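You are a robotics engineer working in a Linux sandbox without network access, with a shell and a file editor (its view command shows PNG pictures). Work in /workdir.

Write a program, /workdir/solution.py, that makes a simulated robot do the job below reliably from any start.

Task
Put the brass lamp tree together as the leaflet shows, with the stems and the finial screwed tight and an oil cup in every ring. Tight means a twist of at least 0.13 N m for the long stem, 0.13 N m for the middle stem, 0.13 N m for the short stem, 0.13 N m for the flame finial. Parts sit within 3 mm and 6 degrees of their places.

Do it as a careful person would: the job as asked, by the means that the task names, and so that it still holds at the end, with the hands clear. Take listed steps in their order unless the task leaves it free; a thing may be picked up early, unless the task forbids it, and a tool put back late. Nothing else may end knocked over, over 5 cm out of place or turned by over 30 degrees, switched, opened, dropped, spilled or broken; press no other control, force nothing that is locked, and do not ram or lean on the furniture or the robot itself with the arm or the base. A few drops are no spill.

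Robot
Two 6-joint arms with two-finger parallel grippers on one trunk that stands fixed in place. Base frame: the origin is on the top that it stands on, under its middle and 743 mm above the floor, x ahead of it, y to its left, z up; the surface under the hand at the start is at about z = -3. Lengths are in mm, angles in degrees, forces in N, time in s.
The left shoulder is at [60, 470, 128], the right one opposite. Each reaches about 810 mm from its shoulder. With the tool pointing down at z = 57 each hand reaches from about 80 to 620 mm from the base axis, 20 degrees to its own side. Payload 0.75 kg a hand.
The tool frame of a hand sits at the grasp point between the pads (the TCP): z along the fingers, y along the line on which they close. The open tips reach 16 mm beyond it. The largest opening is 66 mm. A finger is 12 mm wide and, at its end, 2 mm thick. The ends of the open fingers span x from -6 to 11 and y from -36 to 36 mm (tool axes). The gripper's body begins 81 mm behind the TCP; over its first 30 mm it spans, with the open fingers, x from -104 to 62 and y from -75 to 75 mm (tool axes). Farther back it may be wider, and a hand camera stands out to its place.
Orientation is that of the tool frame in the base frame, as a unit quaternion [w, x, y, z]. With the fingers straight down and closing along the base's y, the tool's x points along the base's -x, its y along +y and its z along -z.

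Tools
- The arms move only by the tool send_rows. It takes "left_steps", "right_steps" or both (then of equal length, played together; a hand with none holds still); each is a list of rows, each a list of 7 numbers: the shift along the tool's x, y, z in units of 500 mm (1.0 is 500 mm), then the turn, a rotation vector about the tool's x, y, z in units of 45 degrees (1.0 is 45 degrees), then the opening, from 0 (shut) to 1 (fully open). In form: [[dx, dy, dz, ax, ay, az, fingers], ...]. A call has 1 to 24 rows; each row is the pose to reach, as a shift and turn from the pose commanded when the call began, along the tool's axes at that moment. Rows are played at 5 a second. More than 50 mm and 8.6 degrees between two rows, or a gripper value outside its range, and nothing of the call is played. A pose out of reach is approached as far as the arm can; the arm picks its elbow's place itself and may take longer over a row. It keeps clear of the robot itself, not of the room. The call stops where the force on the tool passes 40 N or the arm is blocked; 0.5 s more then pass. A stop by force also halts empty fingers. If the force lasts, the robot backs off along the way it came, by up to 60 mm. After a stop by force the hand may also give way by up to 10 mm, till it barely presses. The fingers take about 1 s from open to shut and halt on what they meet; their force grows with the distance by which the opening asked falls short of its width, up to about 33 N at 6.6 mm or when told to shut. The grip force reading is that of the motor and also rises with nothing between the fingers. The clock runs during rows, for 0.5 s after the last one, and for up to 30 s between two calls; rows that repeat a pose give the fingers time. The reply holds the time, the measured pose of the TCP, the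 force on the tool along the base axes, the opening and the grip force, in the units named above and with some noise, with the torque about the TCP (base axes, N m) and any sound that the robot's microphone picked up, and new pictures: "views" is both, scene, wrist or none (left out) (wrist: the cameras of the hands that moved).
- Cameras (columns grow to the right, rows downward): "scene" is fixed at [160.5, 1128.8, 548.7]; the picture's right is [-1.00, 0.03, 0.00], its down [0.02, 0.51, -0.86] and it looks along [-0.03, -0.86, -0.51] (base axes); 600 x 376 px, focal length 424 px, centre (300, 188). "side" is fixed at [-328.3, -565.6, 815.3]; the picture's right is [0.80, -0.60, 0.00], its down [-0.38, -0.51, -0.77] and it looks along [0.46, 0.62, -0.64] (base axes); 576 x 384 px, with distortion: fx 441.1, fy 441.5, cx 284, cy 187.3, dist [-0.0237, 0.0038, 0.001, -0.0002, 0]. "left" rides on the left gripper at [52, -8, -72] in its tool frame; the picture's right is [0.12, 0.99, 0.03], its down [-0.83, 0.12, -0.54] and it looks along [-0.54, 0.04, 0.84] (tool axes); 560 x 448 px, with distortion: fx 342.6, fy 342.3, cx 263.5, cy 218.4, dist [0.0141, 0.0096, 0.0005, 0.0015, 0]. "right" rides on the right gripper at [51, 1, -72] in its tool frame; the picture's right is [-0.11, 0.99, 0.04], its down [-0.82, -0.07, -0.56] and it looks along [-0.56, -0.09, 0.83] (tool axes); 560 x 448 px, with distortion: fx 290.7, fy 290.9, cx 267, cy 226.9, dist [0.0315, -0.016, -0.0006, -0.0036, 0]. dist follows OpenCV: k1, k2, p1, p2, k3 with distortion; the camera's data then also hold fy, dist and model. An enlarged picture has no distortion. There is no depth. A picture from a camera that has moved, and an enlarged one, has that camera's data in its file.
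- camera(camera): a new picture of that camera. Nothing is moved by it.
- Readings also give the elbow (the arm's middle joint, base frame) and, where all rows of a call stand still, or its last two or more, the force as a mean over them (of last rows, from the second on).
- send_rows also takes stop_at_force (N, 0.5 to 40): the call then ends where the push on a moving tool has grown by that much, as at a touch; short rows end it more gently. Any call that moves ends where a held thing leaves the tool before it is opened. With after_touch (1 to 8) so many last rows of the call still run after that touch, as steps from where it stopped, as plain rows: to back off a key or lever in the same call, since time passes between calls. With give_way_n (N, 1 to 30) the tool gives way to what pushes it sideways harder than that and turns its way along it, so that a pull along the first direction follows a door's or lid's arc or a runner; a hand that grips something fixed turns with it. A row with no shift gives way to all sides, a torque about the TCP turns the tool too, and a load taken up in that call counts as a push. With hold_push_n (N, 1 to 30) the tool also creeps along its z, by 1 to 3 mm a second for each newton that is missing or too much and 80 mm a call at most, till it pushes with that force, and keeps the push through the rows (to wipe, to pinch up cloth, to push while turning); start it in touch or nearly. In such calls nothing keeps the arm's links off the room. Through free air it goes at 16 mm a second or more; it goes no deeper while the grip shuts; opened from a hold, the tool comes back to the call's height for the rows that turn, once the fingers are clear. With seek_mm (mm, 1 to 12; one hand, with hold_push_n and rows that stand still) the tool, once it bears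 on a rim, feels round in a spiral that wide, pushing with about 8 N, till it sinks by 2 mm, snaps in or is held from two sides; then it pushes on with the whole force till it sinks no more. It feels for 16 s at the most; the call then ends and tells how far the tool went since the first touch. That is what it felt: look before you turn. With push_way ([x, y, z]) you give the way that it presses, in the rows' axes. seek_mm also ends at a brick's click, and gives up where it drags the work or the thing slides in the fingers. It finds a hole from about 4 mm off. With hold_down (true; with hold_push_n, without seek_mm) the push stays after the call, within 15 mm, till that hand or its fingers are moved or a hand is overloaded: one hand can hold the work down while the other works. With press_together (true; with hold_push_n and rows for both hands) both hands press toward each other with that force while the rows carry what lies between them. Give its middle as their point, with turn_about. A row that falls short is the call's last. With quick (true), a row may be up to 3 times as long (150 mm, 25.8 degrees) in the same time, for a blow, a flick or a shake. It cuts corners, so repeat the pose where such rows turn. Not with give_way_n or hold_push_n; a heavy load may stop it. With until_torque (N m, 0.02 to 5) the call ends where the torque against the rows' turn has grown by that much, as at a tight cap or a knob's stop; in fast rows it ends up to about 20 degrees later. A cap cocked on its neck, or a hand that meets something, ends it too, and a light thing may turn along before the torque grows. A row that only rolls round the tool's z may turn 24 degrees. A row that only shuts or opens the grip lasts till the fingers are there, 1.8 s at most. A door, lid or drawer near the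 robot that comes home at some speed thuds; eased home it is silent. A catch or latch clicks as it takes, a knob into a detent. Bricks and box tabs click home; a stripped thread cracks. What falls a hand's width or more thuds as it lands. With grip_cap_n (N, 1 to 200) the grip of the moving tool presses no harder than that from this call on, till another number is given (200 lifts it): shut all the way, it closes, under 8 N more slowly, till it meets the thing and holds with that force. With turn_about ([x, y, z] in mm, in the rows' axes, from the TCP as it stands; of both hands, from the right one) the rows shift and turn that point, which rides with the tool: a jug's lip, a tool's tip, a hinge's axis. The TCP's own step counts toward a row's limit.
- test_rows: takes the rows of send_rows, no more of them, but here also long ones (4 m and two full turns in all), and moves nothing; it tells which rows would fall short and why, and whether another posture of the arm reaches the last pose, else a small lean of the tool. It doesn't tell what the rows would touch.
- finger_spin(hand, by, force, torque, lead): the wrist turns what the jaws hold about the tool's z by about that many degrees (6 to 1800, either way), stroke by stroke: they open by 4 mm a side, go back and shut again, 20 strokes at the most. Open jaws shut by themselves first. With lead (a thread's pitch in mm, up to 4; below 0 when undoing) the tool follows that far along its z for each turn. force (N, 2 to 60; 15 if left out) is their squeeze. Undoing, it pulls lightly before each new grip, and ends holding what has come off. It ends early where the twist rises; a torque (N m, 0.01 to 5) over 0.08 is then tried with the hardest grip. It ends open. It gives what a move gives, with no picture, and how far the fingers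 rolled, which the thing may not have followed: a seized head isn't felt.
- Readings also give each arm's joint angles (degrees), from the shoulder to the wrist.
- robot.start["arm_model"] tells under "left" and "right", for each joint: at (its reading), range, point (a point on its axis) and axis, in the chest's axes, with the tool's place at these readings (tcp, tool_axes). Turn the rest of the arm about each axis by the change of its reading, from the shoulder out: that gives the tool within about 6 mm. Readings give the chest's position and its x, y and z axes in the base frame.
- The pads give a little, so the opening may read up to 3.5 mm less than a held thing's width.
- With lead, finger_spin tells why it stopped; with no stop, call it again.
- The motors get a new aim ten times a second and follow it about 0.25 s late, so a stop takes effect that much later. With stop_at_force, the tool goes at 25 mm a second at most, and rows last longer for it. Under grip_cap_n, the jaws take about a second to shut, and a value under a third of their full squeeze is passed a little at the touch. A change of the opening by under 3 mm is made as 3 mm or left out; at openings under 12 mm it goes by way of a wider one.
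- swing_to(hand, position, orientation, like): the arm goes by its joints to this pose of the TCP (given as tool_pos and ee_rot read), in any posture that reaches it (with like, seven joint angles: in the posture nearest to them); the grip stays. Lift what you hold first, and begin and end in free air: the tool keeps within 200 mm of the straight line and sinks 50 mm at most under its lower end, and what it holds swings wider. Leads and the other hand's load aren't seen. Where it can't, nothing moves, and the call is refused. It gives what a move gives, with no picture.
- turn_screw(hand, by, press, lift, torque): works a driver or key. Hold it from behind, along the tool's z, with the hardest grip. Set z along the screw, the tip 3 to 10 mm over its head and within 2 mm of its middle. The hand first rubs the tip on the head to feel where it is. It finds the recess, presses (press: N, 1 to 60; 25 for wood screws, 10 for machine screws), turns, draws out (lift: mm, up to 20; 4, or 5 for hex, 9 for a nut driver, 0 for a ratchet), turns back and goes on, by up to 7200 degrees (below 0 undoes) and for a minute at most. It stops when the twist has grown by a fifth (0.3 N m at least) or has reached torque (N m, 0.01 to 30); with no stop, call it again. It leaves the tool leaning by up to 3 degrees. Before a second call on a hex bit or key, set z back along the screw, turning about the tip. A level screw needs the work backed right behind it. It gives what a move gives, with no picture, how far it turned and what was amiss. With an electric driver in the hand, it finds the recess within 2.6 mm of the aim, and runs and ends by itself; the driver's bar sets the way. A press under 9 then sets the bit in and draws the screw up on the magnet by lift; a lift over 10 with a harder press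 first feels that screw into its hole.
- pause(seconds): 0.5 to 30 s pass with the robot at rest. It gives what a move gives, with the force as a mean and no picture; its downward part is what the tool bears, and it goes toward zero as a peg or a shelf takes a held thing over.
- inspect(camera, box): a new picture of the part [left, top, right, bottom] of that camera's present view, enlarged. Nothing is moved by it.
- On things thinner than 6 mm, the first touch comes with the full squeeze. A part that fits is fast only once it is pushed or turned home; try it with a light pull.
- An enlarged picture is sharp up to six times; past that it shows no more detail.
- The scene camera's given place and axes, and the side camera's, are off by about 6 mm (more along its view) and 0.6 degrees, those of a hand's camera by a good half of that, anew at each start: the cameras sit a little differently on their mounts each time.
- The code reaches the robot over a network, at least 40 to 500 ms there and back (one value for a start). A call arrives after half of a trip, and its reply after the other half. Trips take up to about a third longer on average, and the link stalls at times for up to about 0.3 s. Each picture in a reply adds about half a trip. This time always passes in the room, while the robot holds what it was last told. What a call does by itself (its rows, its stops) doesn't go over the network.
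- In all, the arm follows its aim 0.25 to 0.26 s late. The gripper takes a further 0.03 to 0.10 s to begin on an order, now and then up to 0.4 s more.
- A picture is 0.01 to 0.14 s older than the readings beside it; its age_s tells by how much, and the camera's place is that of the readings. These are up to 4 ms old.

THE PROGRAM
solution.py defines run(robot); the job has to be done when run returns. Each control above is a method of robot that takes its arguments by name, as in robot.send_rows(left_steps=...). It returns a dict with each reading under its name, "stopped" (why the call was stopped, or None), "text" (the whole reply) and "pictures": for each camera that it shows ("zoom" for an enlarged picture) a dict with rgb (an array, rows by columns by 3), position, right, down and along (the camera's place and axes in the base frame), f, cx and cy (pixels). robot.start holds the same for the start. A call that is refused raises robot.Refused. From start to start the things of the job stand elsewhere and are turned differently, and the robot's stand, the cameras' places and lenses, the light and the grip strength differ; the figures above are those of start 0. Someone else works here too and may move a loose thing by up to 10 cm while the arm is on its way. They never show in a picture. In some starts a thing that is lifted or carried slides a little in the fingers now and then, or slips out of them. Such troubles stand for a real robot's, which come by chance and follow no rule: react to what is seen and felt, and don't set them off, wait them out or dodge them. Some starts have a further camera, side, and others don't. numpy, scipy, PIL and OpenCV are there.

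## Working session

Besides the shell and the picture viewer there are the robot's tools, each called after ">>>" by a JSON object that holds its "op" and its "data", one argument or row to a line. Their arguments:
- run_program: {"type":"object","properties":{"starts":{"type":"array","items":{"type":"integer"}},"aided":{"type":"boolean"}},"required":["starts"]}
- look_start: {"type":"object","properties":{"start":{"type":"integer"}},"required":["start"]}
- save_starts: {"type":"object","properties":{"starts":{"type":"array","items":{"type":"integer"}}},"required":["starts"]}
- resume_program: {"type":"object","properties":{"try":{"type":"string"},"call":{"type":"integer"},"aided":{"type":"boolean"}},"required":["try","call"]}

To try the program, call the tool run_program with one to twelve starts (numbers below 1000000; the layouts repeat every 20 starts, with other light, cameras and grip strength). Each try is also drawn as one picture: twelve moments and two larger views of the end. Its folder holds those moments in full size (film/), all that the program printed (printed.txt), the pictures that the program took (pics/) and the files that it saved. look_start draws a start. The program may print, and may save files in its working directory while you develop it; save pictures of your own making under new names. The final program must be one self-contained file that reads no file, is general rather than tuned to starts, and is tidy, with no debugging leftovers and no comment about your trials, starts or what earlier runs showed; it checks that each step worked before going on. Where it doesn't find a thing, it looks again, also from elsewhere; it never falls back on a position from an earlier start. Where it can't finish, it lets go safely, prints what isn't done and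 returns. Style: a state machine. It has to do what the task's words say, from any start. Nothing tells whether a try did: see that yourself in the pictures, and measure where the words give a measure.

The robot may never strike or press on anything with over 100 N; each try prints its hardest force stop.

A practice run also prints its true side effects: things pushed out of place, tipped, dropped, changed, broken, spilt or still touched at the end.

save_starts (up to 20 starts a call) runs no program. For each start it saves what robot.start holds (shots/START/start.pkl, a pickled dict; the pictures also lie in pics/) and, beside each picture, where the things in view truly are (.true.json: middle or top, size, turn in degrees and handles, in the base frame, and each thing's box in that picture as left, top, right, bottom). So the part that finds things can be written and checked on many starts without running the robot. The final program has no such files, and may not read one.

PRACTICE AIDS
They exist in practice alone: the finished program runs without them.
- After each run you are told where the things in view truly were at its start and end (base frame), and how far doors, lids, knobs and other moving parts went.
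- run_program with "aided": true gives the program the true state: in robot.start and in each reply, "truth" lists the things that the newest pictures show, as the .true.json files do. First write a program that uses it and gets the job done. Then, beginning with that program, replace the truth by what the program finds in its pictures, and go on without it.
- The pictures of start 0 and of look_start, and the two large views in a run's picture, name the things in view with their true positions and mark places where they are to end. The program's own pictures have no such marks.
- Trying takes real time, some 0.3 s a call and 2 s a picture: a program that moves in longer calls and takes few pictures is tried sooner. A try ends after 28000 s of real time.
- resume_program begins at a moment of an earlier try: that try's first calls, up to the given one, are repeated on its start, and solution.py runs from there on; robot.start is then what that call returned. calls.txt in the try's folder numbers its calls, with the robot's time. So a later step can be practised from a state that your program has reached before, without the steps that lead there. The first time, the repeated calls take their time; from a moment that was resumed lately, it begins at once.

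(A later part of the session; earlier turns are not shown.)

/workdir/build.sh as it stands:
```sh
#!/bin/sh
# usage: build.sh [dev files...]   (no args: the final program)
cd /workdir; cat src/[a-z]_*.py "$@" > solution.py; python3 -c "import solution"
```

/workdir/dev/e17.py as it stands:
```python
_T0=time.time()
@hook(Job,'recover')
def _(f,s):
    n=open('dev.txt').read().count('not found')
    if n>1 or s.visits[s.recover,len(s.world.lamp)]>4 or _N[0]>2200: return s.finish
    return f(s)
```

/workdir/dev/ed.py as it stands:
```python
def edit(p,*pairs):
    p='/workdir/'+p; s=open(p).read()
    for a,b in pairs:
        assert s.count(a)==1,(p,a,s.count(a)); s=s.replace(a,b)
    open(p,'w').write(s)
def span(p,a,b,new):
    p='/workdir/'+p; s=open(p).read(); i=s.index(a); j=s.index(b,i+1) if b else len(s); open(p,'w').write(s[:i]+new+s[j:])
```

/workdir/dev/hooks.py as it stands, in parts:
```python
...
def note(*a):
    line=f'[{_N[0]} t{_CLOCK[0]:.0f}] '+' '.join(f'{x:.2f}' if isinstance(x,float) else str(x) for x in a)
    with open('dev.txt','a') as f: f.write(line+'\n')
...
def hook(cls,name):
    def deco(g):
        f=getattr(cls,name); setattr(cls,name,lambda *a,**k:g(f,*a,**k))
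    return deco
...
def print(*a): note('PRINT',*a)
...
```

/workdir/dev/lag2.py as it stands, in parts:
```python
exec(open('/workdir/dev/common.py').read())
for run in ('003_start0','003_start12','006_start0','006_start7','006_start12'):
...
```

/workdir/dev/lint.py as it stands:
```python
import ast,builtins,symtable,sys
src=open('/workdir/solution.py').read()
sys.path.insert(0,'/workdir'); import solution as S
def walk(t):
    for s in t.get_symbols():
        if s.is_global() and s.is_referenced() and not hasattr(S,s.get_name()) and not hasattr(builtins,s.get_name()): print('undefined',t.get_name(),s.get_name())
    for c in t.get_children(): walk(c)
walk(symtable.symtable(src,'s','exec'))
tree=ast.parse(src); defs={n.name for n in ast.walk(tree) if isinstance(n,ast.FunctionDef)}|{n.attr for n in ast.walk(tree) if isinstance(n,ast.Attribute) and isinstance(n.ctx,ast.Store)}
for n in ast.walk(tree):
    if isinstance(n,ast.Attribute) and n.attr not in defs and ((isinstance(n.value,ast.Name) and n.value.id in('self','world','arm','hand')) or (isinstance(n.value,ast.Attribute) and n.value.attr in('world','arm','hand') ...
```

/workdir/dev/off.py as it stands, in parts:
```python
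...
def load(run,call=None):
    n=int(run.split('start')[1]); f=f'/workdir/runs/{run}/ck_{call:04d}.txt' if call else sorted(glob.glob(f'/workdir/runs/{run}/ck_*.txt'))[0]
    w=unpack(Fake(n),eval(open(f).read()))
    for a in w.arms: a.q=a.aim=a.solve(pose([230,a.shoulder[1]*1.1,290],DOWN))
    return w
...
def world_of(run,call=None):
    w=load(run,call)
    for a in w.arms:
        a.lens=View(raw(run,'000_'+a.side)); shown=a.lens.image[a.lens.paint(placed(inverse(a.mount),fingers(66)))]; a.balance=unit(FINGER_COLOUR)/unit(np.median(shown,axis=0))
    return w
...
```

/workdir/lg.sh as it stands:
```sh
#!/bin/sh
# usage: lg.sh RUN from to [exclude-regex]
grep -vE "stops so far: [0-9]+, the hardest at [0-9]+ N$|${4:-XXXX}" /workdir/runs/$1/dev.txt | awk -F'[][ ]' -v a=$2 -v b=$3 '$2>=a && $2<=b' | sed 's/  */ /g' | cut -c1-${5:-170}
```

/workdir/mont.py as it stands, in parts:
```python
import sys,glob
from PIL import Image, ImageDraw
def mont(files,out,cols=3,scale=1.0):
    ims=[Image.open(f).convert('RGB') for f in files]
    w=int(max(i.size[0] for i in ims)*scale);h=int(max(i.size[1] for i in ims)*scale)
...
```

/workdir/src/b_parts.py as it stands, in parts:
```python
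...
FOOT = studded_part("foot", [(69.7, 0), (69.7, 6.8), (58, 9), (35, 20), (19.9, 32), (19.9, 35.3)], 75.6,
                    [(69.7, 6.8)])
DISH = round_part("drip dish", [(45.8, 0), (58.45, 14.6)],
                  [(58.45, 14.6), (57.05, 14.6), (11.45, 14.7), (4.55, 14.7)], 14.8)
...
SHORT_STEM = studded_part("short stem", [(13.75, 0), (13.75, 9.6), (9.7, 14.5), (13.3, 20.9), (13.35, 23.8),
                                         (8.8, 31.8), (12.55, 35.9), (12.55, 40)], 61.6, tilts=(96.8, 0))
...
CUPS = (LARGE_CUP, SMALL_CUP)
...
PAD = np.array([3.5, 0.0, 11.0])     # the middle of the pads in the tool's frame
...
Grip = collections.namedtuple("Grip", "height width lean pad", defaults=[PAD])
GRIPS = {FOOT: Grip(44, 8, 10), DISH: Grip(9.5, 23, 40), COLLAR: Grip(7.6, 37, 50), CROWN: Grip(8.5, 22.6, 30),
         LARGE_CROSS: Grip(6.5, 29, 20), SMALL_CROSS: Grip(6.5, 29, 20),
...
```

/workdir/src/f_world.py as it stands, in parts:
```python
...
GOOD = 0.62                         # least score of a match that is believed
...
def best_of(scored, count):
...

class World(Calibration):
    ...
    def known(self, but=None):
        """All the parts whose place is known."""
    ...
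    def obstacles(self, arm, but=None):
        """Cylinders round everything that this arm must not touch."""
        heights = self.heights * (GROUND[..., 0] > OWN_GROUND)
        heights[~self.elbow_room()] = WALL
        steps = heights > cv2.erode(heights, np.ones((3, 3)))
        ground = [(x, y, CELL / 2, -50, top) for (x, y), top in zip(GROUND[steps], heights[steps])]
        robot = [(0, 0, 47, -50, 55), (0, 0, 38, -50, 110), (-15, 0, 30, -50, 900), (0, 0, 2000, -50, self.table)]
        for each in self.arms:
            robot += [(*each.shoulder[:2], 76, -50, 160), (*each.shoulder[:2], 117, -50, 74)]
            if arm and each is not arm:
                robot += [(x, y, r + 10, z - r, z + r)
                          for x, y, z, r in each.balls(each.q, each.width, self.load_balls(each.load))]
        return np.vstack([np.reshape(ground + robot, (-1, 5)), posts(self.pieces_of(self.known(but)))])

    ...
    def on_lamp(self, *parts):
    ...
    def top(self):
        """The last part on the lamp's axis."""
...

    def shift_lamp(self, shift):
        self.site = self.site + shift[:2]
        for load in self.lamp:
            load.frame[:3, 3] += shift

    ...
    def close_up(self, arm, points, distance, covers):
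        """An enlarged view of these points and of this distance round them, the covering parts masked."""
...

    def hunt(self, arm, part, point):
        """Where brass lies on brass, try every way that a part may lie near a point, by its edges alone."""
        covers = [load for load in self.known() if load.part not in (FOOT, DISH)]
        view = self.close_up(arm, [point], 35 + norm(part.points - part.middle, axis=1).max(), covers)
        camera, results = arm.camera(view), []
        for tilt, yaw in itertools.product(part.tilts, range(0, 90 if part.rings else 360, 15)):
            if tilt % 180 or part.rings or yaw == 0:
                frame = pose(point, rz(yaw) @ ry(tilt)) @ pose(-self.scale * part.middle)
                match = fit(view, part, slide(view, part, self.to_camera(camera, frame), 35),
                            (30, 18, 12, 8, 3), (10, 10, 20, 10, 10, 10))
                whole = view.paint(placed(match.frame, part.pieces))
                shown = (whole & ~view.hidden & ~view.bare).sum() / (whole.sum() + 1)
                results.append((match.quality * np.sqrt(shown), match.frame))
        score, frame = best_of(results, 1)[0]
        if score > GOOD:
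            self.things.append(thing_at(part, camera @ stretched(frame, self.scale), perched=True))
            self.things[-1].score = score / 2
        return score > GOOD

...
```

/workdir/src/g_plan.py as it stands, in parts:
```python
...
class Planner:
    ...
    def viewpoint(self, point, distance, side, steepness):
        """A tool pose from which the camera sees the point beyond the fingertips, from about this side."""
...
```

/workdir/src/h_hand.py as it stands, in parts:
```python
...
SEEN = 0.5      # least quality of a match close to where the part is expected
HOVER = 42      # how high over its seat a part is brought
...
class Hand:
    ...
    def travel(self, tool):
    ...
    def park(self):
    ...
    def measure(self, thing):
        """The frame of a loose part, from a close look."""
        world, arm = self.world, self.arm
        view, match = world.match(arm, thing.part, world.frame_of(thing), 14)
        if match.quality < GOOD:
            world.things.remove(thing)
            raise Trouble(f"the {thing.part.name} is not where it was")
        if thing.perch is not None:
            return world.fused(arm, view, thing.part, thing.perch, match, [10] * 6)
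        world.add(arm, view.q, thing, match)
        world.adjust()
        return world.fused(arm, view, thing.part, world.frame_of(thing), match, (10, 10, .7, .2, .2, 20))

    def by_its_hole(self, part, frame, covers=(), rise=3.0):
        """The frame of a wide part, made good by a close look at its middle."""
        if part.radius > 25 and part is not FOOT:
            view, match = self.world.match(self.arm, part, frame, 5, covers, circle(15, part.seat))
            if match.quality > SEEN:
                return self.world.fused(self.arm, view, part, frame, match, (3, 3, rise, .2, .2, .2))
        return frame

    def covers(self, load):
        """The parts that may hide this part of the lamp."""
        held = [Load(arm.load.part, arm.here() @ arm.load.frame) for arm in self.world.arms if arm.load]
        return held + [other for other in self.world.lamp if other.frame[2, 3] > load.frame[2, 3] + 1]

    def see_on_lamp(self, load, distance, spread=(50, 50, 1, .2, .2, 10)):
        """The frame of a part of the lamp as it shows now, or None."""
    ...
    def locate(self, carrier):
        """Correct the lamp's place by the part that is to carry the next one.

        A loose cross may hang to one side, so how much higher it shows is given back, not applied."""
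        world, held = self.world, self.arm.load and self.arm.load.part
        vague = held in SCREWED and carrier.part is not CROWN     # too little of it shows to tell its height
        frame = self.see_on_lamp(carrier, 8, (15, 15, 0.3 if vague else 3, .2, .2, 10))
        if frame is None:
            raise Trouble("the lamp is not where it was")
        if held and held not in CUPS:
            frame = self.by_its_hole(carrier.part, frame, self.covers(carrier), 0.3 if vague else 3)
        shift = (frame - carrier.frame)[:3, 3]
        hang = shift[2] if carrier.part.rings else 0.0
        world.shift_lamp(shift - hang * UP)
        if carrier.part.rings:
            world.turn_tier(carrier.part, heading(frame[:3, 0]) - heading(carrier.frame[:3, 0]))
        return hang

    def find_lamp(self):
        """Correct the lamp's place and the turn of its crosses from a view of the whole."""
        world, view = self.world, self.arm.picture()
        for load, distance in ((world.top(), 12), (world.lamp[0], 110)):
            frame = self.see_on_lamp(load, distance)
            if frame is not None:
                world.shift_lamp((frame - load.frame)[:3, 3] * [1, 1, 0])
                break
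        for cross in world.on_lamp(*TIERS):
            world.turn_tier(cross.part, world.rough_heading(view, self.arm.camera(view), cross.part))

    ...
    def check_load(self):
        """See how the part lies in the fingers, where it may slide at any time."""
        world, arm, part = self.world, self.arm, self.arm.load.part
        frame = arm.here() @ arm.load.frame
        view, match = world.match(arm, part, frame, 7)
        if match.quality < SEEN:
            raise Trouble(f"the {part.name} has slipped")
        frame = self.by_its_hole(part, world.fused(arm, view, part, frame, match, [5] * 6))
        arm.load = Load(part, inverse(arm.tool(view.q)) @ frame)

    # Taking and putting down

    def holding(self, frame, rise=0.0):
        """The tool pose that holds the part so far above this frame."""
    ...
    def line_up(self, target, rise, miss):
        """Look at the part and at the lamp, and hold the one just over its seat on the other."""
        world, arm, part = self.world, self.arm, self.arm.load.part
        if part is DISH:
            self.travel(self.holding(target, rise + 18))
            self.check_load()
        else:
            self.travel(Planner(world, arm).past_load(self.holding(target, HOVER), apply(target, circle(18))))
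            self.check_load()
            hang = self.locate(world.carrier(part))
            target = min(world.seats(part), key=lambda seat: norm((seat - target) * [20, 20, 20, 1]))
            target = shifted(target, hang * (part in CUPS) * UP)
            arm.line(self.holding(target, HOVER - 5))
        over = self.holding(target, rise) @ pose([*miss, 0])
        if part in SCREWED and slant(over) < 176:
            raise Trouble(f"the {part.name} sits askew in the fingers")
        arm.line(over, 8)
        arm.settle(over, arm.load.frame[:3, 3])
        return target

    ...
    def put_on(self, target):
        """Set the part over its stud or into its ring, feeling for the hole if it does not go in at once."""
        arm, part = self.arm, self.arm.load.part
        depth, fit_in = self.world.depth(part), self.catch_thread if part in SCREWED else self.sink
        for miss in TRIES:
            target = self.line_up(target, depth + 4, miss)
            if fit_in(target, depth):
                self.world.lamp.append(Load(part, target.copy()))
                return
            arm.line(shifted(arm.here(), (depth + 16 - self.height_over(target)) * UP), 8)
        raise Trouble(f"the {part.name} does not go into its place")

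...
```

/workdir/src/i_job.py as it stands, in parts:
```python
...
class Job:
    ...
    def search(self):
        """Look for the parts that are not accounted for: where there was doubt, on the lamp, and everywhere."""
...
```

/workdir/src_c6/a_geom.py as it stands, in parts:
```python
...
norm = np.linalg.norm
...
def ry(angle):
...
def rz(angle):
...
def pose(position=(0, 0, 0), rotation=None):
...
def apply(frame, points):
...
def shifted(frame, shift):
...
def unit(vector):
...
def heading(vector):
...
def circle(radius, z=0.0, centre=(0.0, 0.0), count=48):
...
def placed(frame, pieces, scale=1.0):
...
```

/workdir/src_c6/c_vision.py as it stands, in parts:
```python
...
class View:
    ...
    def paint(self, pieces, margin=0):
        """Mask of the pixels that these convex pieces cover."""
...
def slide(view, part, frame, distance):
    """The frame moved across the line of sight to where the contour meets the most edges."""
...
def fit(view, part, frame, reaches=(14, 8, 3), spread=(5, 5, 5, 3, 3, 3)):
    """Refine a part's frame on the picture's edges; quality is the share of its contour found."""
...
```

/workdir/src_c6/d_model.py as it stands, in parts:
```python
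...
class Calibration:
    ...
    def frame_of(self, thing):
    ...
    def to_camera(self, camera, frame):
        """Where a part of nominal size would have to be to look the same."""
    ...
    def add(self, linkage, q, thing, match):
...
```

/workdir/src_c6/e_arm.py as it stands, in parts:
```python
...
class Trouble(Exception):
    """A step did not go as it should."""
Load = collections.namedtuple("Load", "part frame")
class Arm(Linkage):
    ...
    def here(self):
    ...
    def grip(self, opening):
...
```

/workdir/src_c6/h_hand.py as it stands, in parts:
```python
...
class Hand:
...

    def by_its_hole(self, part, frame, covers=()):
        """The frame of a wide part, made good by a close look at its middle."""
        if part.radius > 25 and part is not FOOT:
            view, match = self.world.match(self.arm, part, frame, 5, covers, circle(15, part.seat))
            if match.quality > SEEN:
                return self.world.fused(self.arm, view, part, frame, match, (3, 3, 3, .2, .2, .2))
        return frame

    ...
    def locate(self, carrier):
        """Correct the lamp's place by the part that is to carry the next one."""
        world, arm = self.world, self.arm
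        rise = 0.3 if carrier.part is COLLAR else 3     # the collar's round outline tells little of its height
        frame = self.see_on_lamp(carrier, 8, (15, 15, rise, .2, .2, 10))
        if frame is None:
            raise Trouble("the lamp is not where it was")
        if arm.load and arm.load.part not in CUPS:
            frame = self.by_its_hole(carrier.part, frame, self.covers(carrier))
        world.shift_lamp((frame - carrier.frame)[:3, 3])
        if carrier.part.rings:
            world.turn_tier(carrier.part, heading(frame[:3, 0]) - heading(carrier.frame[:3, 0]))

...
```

```bash
cd /workdir && sed -n '721,723p' runs/030_start127/calls.txt | cut -c1-300; sed -n '224p' runs/029_start116/calls.txt | cut -c1-300; ./lg.sh 029_start116 215 228 identify 150; grep -h "robot's body" -A1 runs/0[23]*/dev.txt | grep "  move" | sed 's/  */ /g' | cut -c1-75 | awk '!s[$4 $6 $7]++' | head -20; python3 mont.py /tmp/a.jpg 4 0.6 runs/030_start121/m0249.jpg runs/030_start121/m0257.jpg runs/030_start122/m0214.jpg runs/030_start122/m0218.jpg runs/030_start124/m0165.jpg runs/030_start124/m0175.jpg runs/030_start126/m0583.jpg runs/030_start127/map.png
```

```text
721 1123.7 s send_rows
722 1124.9 s send_rows
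723 1126.4 s send_rows
224 335.9 s send_rows
[215 t320] move l 2 [140.6 174.7 57.6] err [-0.7 -0.3 1. ] dq [-0.02 -0.16 0.08 -0.23 0.04 0.32] F [0.5, -1.7, 3.2] w 66.00
[216 t320] match left long stem 0.86 at [ 68.7 194.8 14.2] off [-0.4 0.8 0.1 -0.1 -0.2 -0.1]
[217 t323] move l 3 [117.1 181.6 33.9] err [ 1.2 0.6 -0.9] dq [ 0.01 0.12 -0.12 0.45 -0.02 -0.12] F [2.3, -2.5, 2.2] w 50.00
[218 t324] move l 1 [117.1 181.5 33.9] err [ 0.4 0.1 -0.7] dq [-0.01 0.04 0.01 0.12 -0.15 0.12] F [0.7, -0.8, -1.3] w 50.00
[219 t326] move l 2 [106.2 184.6 22.6] err [-1.2 -0.3 2. ] dq [-0.09 -0.3 0.08 -0.25 0.18 -0.12] F [1.0, -2.0, 3.3] w 50.00
[220 t328] move l 1 [106.6 184.5 23.1] err [-1. 0.4 0.2] dq [-0. 0.08 0.06 -0.2 0.2 -0.11] F [-3.3, 5.1, 0.2] w 50.00
[222 t331] move l 3 [105.8 184.8 68.1] err [ 0.5 0.5 -4.2] dq [-0.04 0.79 -0.11 0.29 -0.17 0.02] F [-1.0, -0.4, -10.3] w 33.00
[223 t331] match left long stem 0.83 at [ 69. 195.9 55.4] off [ 0.5 0.5 0.2 -0. -0.1 -0.1]
[223 t331] in hand [ 4.4 -0. 10.8] axis [ 43.2 0.3 -37.7] w 33.00
[224 t336] TEXT send_rows stopped in row 17 (left hand): the held thing left the tool; the commanded pose is now the measured one
[224 t336] PRINT Trouble: the left arm was stopped: stopped in row 17 (left hand): the held thing left the tool; the commanded pose is now the measure
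[224 t336] STATE recover
[225 t337] TEXT send_rows heard: thud, thud
[227 t341] move l 4 [111.8 157.6 129.7] err [-0.1 -0.7 1.9] dq [-0.03 -0.28 -0.07 -0.13 -0.04 -0. ] F [-0.6, 0.0, -6.0] w 16.00
[228 t343] STATE inspect
[615 t1024] move l 3 [-103.7 38.8 260.3] err [ 2. 23.1 29.1] dq [-0.15 -2.3
[859 t1472] move r 1 [-268.7 -1.5 226.3] err [-3.6 -4.4 -3.8] dq [ 0.76 -0.
[930 t1589] move l 2 [-100.7 139.6 260.4] err [-21.5 -16.3 -22.4] dq [-2.56
[948 t1629] move l 2 [-164.6 40.6 255.4] err [32.9 43.6 22.7] dq [ 0.13 -6.
[662 t1180] move r 2 [ 205.9 -479.5 52.7] err [16.3 22.7 9.6] dq [ 0.99 1.1
[664 t1181] move r 5 [ 207.3 -504.2 28.6] err [12.8 45.2 33. ] dq [ 6.94 -2
[673 t1191] move r 4 [ 207.8 -515.5 17.3] err [ 7.7 39.3 30.9] dq [ 7.56 -4
[705 t1242] move r 4 [ 207.4 -504.6 28.9] err [ 6.9 22.1 41.5] dq [ -2.37 -
[732 t1287] move r 1 [ 205.8 -480.4 52.9] err [11.3 4.6 19.2] dq [-6.16 -0.
[734 t1288] move r 4 [ 207.6 -504.4 28.7] err [ 9.2 28.3 42.9] dq [ 0.19 -4
[743 t1298] move r 3 [ 208. -515.7 17.3] err [ 5.8 25.6 29.3] dq [ 3.72 -4.
[850 t1451] move r 1 [ 206.3 -480.6 53.2] err [18.6 14.5 3.6] dq [-4.34 1.2
[852 t1453] move r 4 [ 207.2 -504.4 28.8] err [15.3 35.9 26.5] dq [ 1.24 -2
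[893 t1522] move r 4 [ 207.9 -522.6 39.4] err [ 2.8 -1.1 45.5] dq [ 0.35 -6
[1152 t1888] move r 4 [ 207.5 -504.3 29.4] err [ 6.5 22.9 41.5] dq [ -1.58 
[1228 t2007] move r 1 [ 206.4 -480.4 53.7] err [16.2 10.9 5. ] dq [-3.01 0.
[1230 t2008] move r 4 [ 207.1 -504.4 29.3] err [12.5 33. 28.2] dq [ 2.81 -3
[909 t1410] move r 2 [-41.3 -75.2 30.2] err [-8.5 -2.1 13.5] dq [ 1.18 -1.0
[512 t776] move r 1 [-101.3 -36.5 219.9] err [-1. -3.2 1. ] dq [ 0.38 -0.45
[985 t1671] move l 3 [183.7 366. 25.4] err [15.8 6.9 20.6] dq [ 2.16 -1.72 
```

View /tmp/a.jpg

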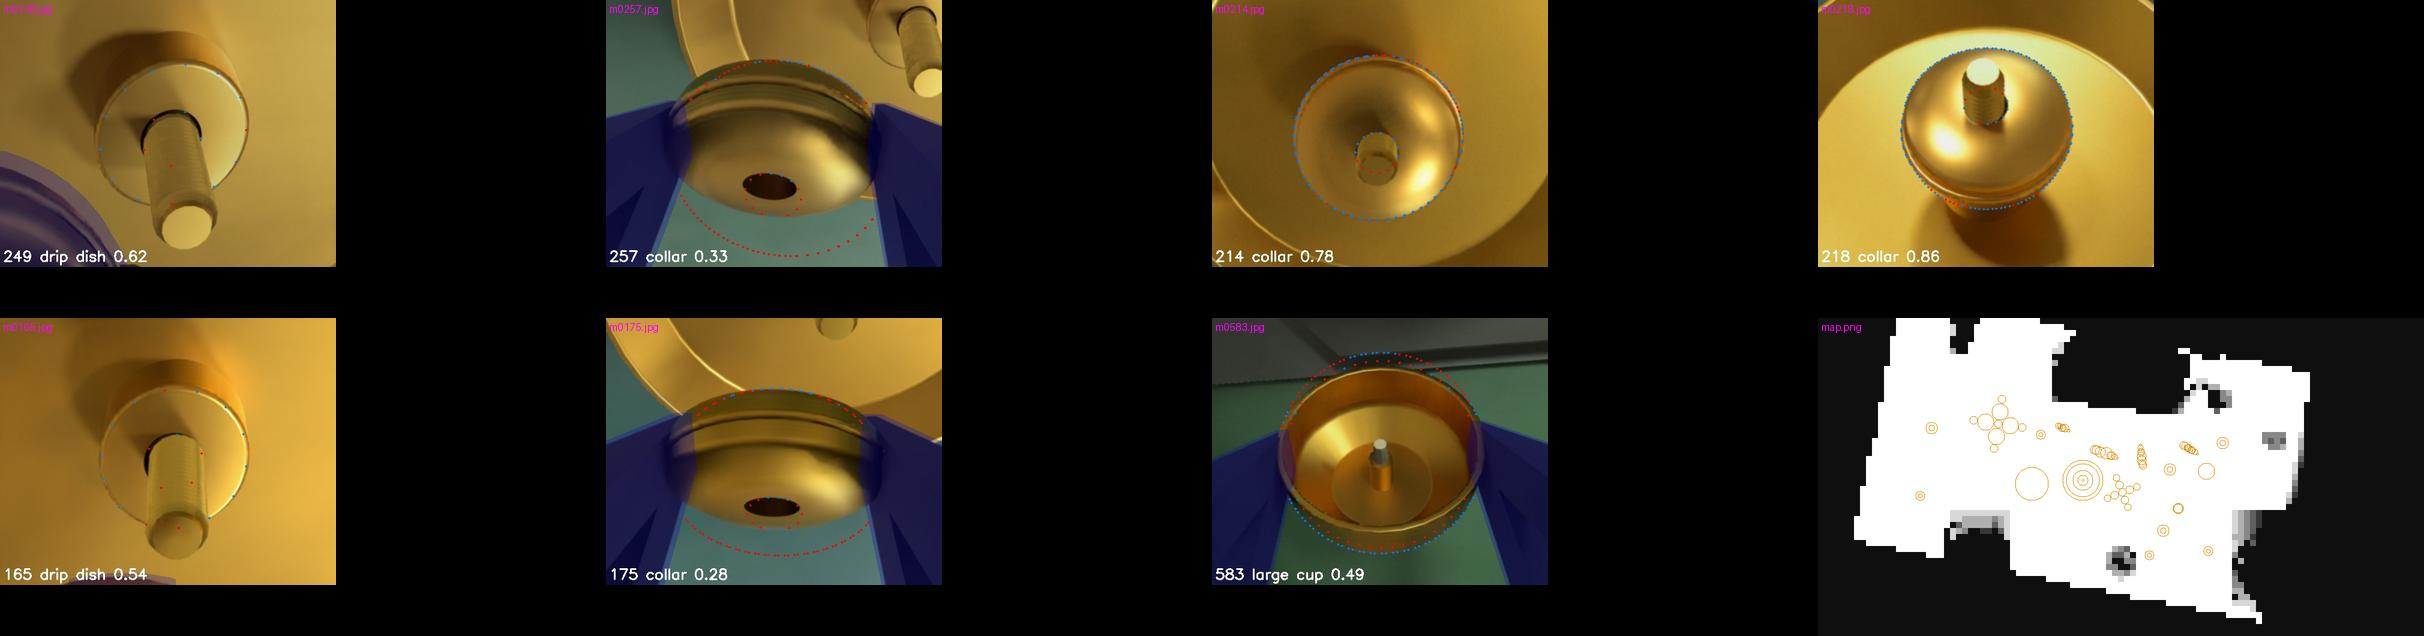

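```bash
cd /workdir && cat > dev/slips.py <<'E'
import re,sys,glob
import numpy as np
V=lambda s:np.array([float(x) for x in s.split()])
for d in sorted(glob.glob('/workdir/runs/0*_start*')):
    if d.split('/')[-1]<(sys.argv[1:] or ['0'])[0]: continue
    try: L=open(d+'/dev.txt').read().split('\n')
    except: continue
    n=0
    for i,l in enumerate(L):
        if ' PICK ' in l: p=l; n+=1
        if 'TEXT' in l and 'left the tool' in l:
            try:
                m=re.search(r'PICK \w+ (.*?) (\S+) \[(.*?)\].*leans (\d+) (\d+)',p)
                mv=[x for x in L[i:] if '  move' in x][0]; at=V(re.search(r'move . \d \[(.*?)\]',mv)[1])
                nx=[re.search(r'PICK \w+ (.*?) (\S+) \[(.*?)\]',x) for x in L[i:] if ' PICK ' in x and m[1] in x][:4]
                nx=min(nx[:4 if 'cup' in m[1] else 1],key=lambda x:np.linalg.norm(V(x[3])[:2]-at[:2]),default=None)
                print(d.split('/')[-1][:3],d[-3:],'#%d'%n,l.split()[0][1:],m[1],m[2],'from',V(m[3])[:2].round(),'leans',m[4],m[5],re.search(r'row \d+',l)[0],'backoff',at.round(),'->',nx and (nx[2],V(nx[3])[:2].round().tolist()),*[x.split('heard:')[1] for x in L[i:i+5] if 'heard' in x])
            except Exception as e: pass
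E
python3 dev/slips.py 021; grep -h SLID runs/029*/dev.txt runs/030*/dev.txt | sed 's/  */ /g; s/.*SLID //' | tr '\n' ';'
```

```text
021 rt1 #6 304 long stem 0 from [79. 60.] leans 0 0 row 9 backoff [256.  73. 176.] -> None
028 101 #18 1009 small cup 0 from [ 60. 120.] leans 0 0 row 6 backoff [108. 158. 241.] -> None  thud | stopped in row 6 (left hand): the held thing left the tool; the commanded pose is now the measured one
029 103 #24 1302 finial 83.70 from [420. 445.] leans 40 44 row 7 backoff [390. 390.  95.] -> ('83.70', [432.0, 411.0])
029 110 #4 196 long stem 0 from [120. -59.] leans 0 0 row 8 backoff [ 324. -126.  228.] -> ('0', [324.0, -126.0])
029 110 #4 198 long stem 0 from [120. -59.] leans 0 0 row 6 backoff [ 324. -126.  228.] -> ('0', [324.0, -126.0])
029 110 #5 242 long stem 0 from [ 324. -126.] leans 1 0 row 7 backoff [ 325. -126.  214.] -> ('0', [326.0, -126.0])
029 110 #6 447 long stem 0 from [ 326. -126.] leans 0 0 row 6 backoff [ 324. -125.  213.] -> None
029 113 #9 439 large cup 180 from [ 287. -316.] leans 40 45 row 8 backoff [ 324. -320.  109.] -> ('0', [289.0, -313.0])
029 116 #5 224 long stem 93.70 from [ 69. 195.] leans 45 49 row 17 backoff [112. 158. 130.] -> None  thud, thud
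029 118 #16 653 middle stem 0 from [400. 279.] leans 0 0 row 8 backoff [400. 280. 143.] -> ('94.70', [390.0, 318.0])
030 121 #2 133 finial 85.60 from [426.  72.] leans 45 41 row 8 backoff [369.  94.  96.] -> ('115', [405.0, 105.0])
030 121 #4 189 drip dish 0 from [250. 249.] leans 0 0 row 7 backoff [251. 256. 104.] -> ('0', [249.0, 250.0])
030 127 #15 721 small cross 0 from [ 40. 159.] leans 0 0 row 16 backoff [271. 151. 297.] -> None  thud, thud
030 128 #2 136 drip dish 0 from [292. 182.] leans 0 0 row 7 backoff [293. 185. 109.] -> ('0', [290.0, 184.0])
030 128 #19 866 small cup 0 from [ 349. -189.] leans 20 20 row 6 backoff [ 298. -134.  227.] -> ('180', [327.0, -183.0])
030 129 #6 204 long stem 0 from [ 360. -520.] leans 0 0 row 6 backoff [ 373. -473.  169.] -> ('93.70', [323.0, -516.0])
030 129 #7 218 long stem 93.70 from [ 323. -516.] leans 35 59 row 7 backoff [ 266. -559.  104.] -> ('93.70', [332.0, -516.0])
030 133 #7 405 large cup 0 from [435. 116.] leans 0 0 row 8 backoff [431. 114. 117.] -> ('0', [433.0, 118.0])
large cross [-1.6 -0.3 2.6 -0.4 -0.1 -0. ];finial [-1.5 0.8 2.7 -2.1 2.5 2. ];large cup [ 2. 1.1 -3.1 2.7 -4.2 2.3];large cup [ 2.4 1.2 -4.9 2.6 -1.6 2.4];small cup [ 3.7 -0.5 -4.7 -0.2 -7.3 -0.2];small cup [ 0.4 -0. -3.2 0.1 1.8 0.1];large cup [ 2.4 -1.9 -5.4 -5.6 -1.6 -4.7];large cup [ 0.4 2.1 -1.5 4.4 0.3 3.9];drip dish [ 2.3 -0.4 -2.3 -0.1 0.1 0. ];large cup [-0.4 -0.3 -3.8 0.1 -4.3 -0. ];small cup [ 1.4 0.5 -4. 0. 0.8 0. ];large cup [-0. 0.9 -3. -0.3 -0.4 -0.2];large cup [ 0. -1.2 -3.3 0.4 -0.6 0.3];large cup [ 1.9 -0.6 -2.5 -0.6 -1. 0.8];drip dish [ 1.2 0. 4.9 -0.4 0.1 0. ];large cup [ 1.2 1. -3.1 1. -0.8 0.8];large cup [ 1.7 -0.6 -4.1 0.8 0.8 0.7];large cup [ 2.3 1.6 -4.1 2. -1.3 1.7];large cross [-1.9 -0. 2.3 -0.5 -0.6 0.2];large cup [ 0.5 1. -5.6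 2.3 1.5 1.9];large cup [ 2.1 -0.6 -3.3 -2.3 -1.9 -2. ];drip dish [ 1.5 -0.1 -2.9 -0.2 -0.3 0. ];drip dish [ 1.8 -0.1 -3.1 -0.3 -0.2 -0. ];short stem [ 0.1 -1.5 1.5 2.3 0.4 -3.4];large cross [ 0.1 1.1 -0.2 -3.8 0.3 -1.4];small cross [ 0.4 3. -0.5 -0. 0.9 0.1];large cross [ 1. -1.2 -1.5 4. 0.4 1.1];small cross [ 1.7 -0. -3.1 -0.1 -0.2 0.2];
```

```bash
cd /workdir && ./lg.sh 030_start128 188 215 "identify" 120 | grep -E "move|PICK|in hand" | awk 'NR<3 || /PICK|in hand/'; grep SITE runs/030_start128/dev.txt | cut -c1-70; cat > /tmp/t.py <<'E'
import re,glob,collections,numpy as np
D=collections.defaultdict(list)
W={'drip dish':23,'collar':37,'crown dish':22.6,'large cross':29,'small cross':29,'large cup':44.5,'small cup':36,'long stem':33.4,'middle stem':31,'short stem':27,'finial':25}
S={'long stem':29.3,'middle stem':27.2,'short stem':25,'finial':22}
for f in glob.glob('/workdir/runs/0[23][09]_*/dev.txt'):
    if '/020' in f: continue
    p=None
    for l in open(f):
        m=re.search(r'scale (\S+)',l)
        if m: s=float(m[1])/100
        m=re.search(r'PICK \w+ (.*?) (\S+) \[',l)
        if m: p=(m[1],'FINAL' in l and m[1] in S)
        if 'in hand' in l and p: D[p].append(float(l.split()[-1])-s*(S if p[1] else W)[p[0]]); p=None
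for k,v in D.items(): print(k,len(v),np.round([min(v),np.median(v),max(v)],1))
E
python3 /tmp/t.py; ./lg.sh 030_start120 147 175 "move" 120;  ./lg.sh 030_start130 142 160 "move" 120
```

```text
[190 t361] move r 4 [ 173.5 -325.1 66.9] err [ 0.6 -2. -1.2] dq [-0.9 0.25 0.12 0.3 0.14 -0.6 ] F [-2.0, 2.2, -5.6] w 15
[192 t367] move r 1 [ 159.7 -328.3 211. ] err [-1. 1.7 -0.4] dq [ 0.97 0.23 -0.1 -0.3 -0.07 0.51] F [0.8, -2.5, -5.4] w 
[194 t367] PICK right collar 0 [ 214.7 -379.3 -27.4] cost 12.99 leans 10 10 to [228.9 67.9 44.8] FINAL
[203 t385] in hand [ 3.2 -0.1 9.7] axis [ 10. -0.8 -56.4] w 31.10
[205 t389] in hand [ 2.6 -0.1 10.4] axis [ 10.5 -0.7 -56.3] w 31.10
[108 t170] SITE [225.6  57.8] table -2.12 scale 94.89 [ 3.  -0.8  0.7 
[127 t216] SITE [229.2  67.8] table -2.44 scale 94.91 [ 3.  -0.8  0.8 
[155 t281] SITE [228.9  67.9] table -2.78 scale 94.91 [ 3.  -0.9  1.  
('small cross', False) 20 [-0.1  0.2  0.6]
('short stem', False) 22 [0.9 1.2 1.6]
('drip dish', False) 25 [-0.9 -0.2 -0. ]
('collar', False) 26 [-4.5 -2.1 -1.5]
('long stem', False) 30 [-0.9 -0.5 -0.3]
('long stem', True) 22 [-0.8 -0.5 -0.2]
('large cross', False) 20 [0.1 0.2 0.6]
('large cup', False) 96 [-2.7 -0.9 -0.1]
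('middle stem', False) 27 [-0.7 -0.5  0. ]
('middle stem', True) 19 [-2.  -0.7 -0.4]
('small cup', False) 63 [-2.5 -1.3 -0.6]
('short stem', True) 14 [-0.8 -0.6 -0.2]
('crown dish', False) 14 [-0.8 -0.5 -0. ]
('finial', False) 14 [-0.4 -0.1  0.2]
('finial', True) 8 [-1.5 -1.1  0.1]
[149 t229] identify middle stem 94.70 [272.1 -38.4 108.4] 0.04 0.17
[152 t233] identify foot 0 [269.7 122.7 -17.3] 0.15 0.31
[153 t233] identify small cup 0 [434.2 142.2 19.2] 0.96 0.98
[157 t244] identify foot 0 [278.3 130.2 -10.9] 0.14 0.27
[160 t249] identify foot 0 [264. 130.1 -2.1] 0.44 0.64
[161 t249] identify small cup 0 [433.4 140. -5.4] 0.97 0.99
[167 t265] identify foot 0 [242.7 139.5 41.8] 0.35 0.42
[170 t270] identify foot 0 [268.8 125. -5.8] 0.17 0.35
[171 t270] identify small cross 0 [239.9 -20.7 -29.6] 0.89 0.93
[144 t207] identify foot 0 [ 338.6 -119.5 12.2] 0.20 0.31
[145 t207] identify long stem 93.70 [128.3 2.1 -30.4] 0.83 0.87
[148 t212] identify foot 0 [ 354.3 -120.4 8.1] 0.25 0.42
[149 t212] identify crown dish 0 [ 263.9 -261.6 30.4] 0.04 0.12
[153 t222] identify small cup 57.91 [ 92.6 234.9 155. ] 0.41 0.48
[157 t230] identify small cup 0 [450.3 436.3 -70.1] 0.94 0.96
```

```bash
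cd /workdir && cat > /tmp/e.py <<'E'
import sys; sys.path.insert(0,'/workdir/dev')
from ed import *
edit('src/b_parts.py',('COLLAR: Grip(7.6, 37, 50)','COLLAR: Grip(7.6, 35.5, 50)'))
edit('src/f_world.py',
('''            robot += [(*each.shoulder[:2], 76, -50, 160), (*each.shoulder[:2], 117, -50, 74)]
''','''            robot += [(*each.shoulder[:2], 76, -50, 160), (*each.shoulder[:2], 117, -50, 74)]
            robot += [(x, y, 45, -50, 40) for x, y, _ in circle(95, centre=each.shoulder, count=8)[1::2]]
'''),
('''    def shift_lamp(self, shift):''','''    def lamp_is_gone(self):
        """The trouble to raise then. A bare foot is looked for again like any loose part."""
        if len(self.lamp) == 1:
            self.doubts.append(self.lamp.pop().frame[:3, 3])
        return Trouble("the lamp is not where it was")

    def shift_lamp(self, shift):'''))
span('src/f_world.py','    def hunt(self, arm, part, point):','        score, frame = best_of(results','''    def hunt(self, arm, part, point):
        """Where brass lies on brass, try every way that a part may lie near a point, by its edges alone."""
        covers = [load for load in self.lamp if load.part is part or load.frame[2, 3] > point[2] - 5]
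        covers += self.known()[len(self.lamp):]
        view = self.close_up(arm, [point], 35 + norm(part.points - part.middle, axis=1).max(), covers)
        camera, results = arm.camera(view), []
        for tilt in part.tilts if len(part.tilts) > 1 else (0, 22):
            yaws = range(0, 360, 360 if tilt % 180 == 0 else 45 if tilt < 45 else 15)
            for yaw, spin in itertools.product(yaws, range(0, 90, 15 if part.rings else 90)):
                frame = pose(point, rz(yaw) @ ry(tilt) @ rz(spin)) @ pose(-self.scale * part.middle)
                match = fit(view, part, slide(view, part, self.to_camera(camera, frame), 35),
                            (30, 18, 12, 8, 3), (10, 10, 20, 10, 10, 10))
                whole = view.paint(placed(match.frame, part.pieces))
                shown = (whole & ~view.hidden & ~view.bare).sum() / (whole.sum() + 1)
                results.append((match.quality * np.sqrt(shown), match.frame))
''')
edit('src/h_hand.py',
('def by_its_hole(self, part, frame, covers=(), rise=3.0):','def by_its_hole(self, part, frame, covers=()):'),
('match, (3, 3, rise, .2, .2, .2))','match, (3, 3, .2, .2, .2, .2))'),
('self.covers(carrier), 0.3 if vague else 3)','self.covers(carrier))'),
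('''raise Trouble("the lamp is not where it was")''','raise world.lamp_is_gone()'),
('''        view, match = world.match(arm, thing.part, world.frame_of(thing), 14)
''','''        load = Load(thing.part, world.frame_of(thing))
        view, match = world.match(arm, *load, 14, self.covers(load))
'''),
('"""The parts that may hide this part of the lamp."""','"""The parts that may hide this one."""'),
('for other in self.world.lamp if other.frame[2, 3] > load.frame[2, 3] + 1]','for other in self.world.known() if other.frame[2, 3] > load.frame[2, 3] + 1]'),
('''    def find_lamp(self):''','''    def look_under_dish(self):
        """The dish hides the foot from the hand that holds it, so the other hand sees if the foot is there."""
        world, foot = self.world, self.world.top()
        helper = Hand(world, next(arm for arm in world.arms if arm is not self.arm))
        side = heading(helper.arm.shoulder[:2] - world.site)
        tool = Planner(world, helper.arm).viewpoint(apply(foot.frame, FOOT.middle), 280, side, 45).frame
        if tool is not None:
            helper.travel(tool)
            frame = helper.see_on_lamp(foot, 110)
            helper.park()
            if frame is not None and norm((frame - foot.frame)[:2, 3]) > 14:
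                raise world.lamp_is_gone()

    def find_lamp(self):'''),
('''        view, match = world.match(arm, part, frame, 7)
        if match.quality < SEEN:
''','''        view, match = world.match(arm, part, frame, 7)
        for pivot in (0, -12, 12, -24, 24, -36, 36):
            if match.quality < GOOD:
                guess = arm.here() @ pose(PAD, ry(pivot)) @ pose(-PAD) @ arm.load.frame
                other = fit(view, part, world.to_camera(arm.camera(view), guess), (30, 18, 12, 8, 3), [5] * 6)
                match = max(match, other, key=lambda each: each.quality)
        if match.quality < SEEN:
'''),
('''            if fit_in(target, depth):
''','''            seated = fit_in(target, depth)
            if part is DISH:
                self.look_under_dish()
            if seated:
'''),
('''            self.travel(self.holding(target, rise + 18))
            self.check_load()
''','''            self.travel(self.holding(target, rise + 18))
            self.check_load()
'''))
E
python3 /tmp/e.py && ./build.sh dev/hooks.py && python3 dev/lint.py; cat > /tmp/t.py <<'E'
import sys; sys.path.insert(0,'/workdir/dev')
from off import *
for run,call,side in (('030_start121',257,1),('030_start124',175,1),('030_start126',583,1)):
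    w=world_of(run,max(int(f[-8:-4]) for f in glob.glob(f'/workdir/runs/{run}/ck_*') if int(f[-8:-4])<call)); a=w.arms[side]
    print(os.listdir(f'/workdir/runs/{run}')[:0],os.path.exists(f'/workdir/runs/{run}/calls.txt'),os.path.exists(f'/workdir/runs/{run}/pics'))
E
python3 /tmp/t.py; grep -h -A2 "match .* drip dish .* at \[[-0-9. ]* [89][0-9]\.[0-9 ]\] off" runs/0{29,30}_*/dev.txt | grep -c . ; for d in runs/029_* runs/030_*; do grep -A12 "PICK.*drip dish.*FINAL" $d/dev.txt >/dev/null; awk '/PICK.*drip dish.*FINAL/{f=1;s=""} f&&/in hand/{gsub(/.*in hand/,"");gsub(/axis.*/,"");s=s $0} f&&/PRESS/{f=0;gsub(/.*-> /,"");gsub(/ F.*/,"");print s "P" $0}' $d/dev.txt | sed 's/  */ /g'; done | paste - - 
```

```text
undefined top self
undefined top load
[] False True
[] False True
[] False True
123
 [ 3.9 -0.3 10.1] [ 3.9 -0.3 10.1] P[-0.2 0.5 25.3]	 [ 1.6 -0.5 13.3] [ 2. -0.3 12.8] P[ 0.7 -1.9 35. ]
 [ 2.3 -0.2 10.9] [ 1.6 -0.4 11.9] P[-1.3 0.7 28. ]	 [ 2.1 -0.4 12.8] [ 3.2 -0.4 11.2] P[-0.8 -0.1 23.9]
 [ 2.6 -0.3 12.1] [ 2.8 -0.3 11.9] P[-1.2 0.6 24.9]	 [ 1.4 0.2 13.7] [ 3.7 -0.3 11.5] P[-1.2 0.9 27.4]
 [ 2.4 0.4 12.7] [ 2.5 0.4 12.6] P[-0.8 0.9 27.4]	 [ 2.5 -0.2 11.3] [ 2.7 -0.2 11. ] P[ 0.1 -0.6 28.3]
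 [ 2.6 0.1 12.3] [ 3.8 0. 17.2] P[-0.3 1. 32.1]	 [ 4. -0.2 11.7] [ 3.8 -0. 12.1] P[-0.7 -2.1 26.6]
 [ 3.4 -0.1 12.1] [ 4.7 0.2 10.3] P[-0.7 1. 26.1]	 [ 2.3 -0. 11.6] [ 2.1 -0.1 11.8] P[ 0.1 -2.1 32.4]
 [ 2.5 0.2 14.6] [ 4. 0.2 11.7] P[-2. -0.1 31.7]	 [ 3.2 0.2 13. ] [5. 0. 9.9] P[ 0. 1.4 27.7]
 [ 2.4 0. 11.5] [ 1.9 0. 12.3] P[ 0.6 -2.2 32.9]	 [ 3.6 0.1 12.6] [ 4. 0.1 12.2] P[-0.4 1.1 27. ]
 [ 4. -0.1 10.5] [ 4.2 -0.1 10.2] P[ 0.7 -0.2 32.5]	 [ 2.5 -0.1 12.8] [ 3.6 -0.1 10.9] P[ 0.5 -0.1 28.5]
 [ 4.9 0.1 11.9] [ 4. 0.2 13.2] P[ 0.8 -0.7 27.3]	 [ 3.4 -0.2 11. ] [ 3.7 -0.1 10.6] P[-0.6 0.3 29.4]
 [ 3.9 -0.2 10.7] [ 3.9 -0.1 10.6] P[-0.3 0.7 32.6]	 [ 2.3 -0. 13.6] [ 3.3 0.1 11.9] P[-0.5 0.5 24.7]
 [ 3.3 0. 12.7] [ 4.5 0.1 11. ] P[-0.3 -0.1 27.3]	 [ 1.9 -0. 13.4] [ 2.1 0. 13.1] P[-0.8 1.3 27.5]
```

```bash
cd /workdir && cat > dev/e18.py <<'E'
_RG=[None]; _DONE=set()
def main(robot):
    _RG[0]=np.random.default_rng(int(robot.start['pictures']['left']['rgb'].sum())); _DONE.add(('bias',_RG[0].choice([0,5,-5]))); Job(robot).run()
@hook(Hand,'put_on')
def _(f,s,target):
    w,arm=s.world,s.arm; n=len(w.lamp); rg=_RG[0]; part=arm.load.part
    if n not in _DONE and rg.random()<(0.08 if part in CUPS else 0.13):
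        _DONE.add(n); over=s.holding(target,HOVER+18*(part is DISH)); d=rg.uniform(15,90)
        s.travel(shifted(over,d*unit((arm.here()-over)[:3,3]*[1,1,0]))); note('INJECT',part.name,'d',float(d),(arm.here()@arm.load.frame)[:3,3]); arm.grip(arm.width+10); arm.grip(0); raise Trouble('injected drop')
    _DONE.add(n); return f(s,target)
@hook(Job,'swing')
def _(f,s): return f(s)+(0 if s.world.on_lamp(SHORT_STEM) else [x[1] for x in _DONE if type(x) is tuple][0])
E
./build.sh dev/hooks.py dev/e17.py dev/e18.py && python3 dev/lint.py; rm -rf runs/00[5-9]_* runs/01[0-9]_*/pics runs/02[0-7]_*/pics; du -sh runs
```

```text
undefined top self
undefined top load
4.1G	runs
```

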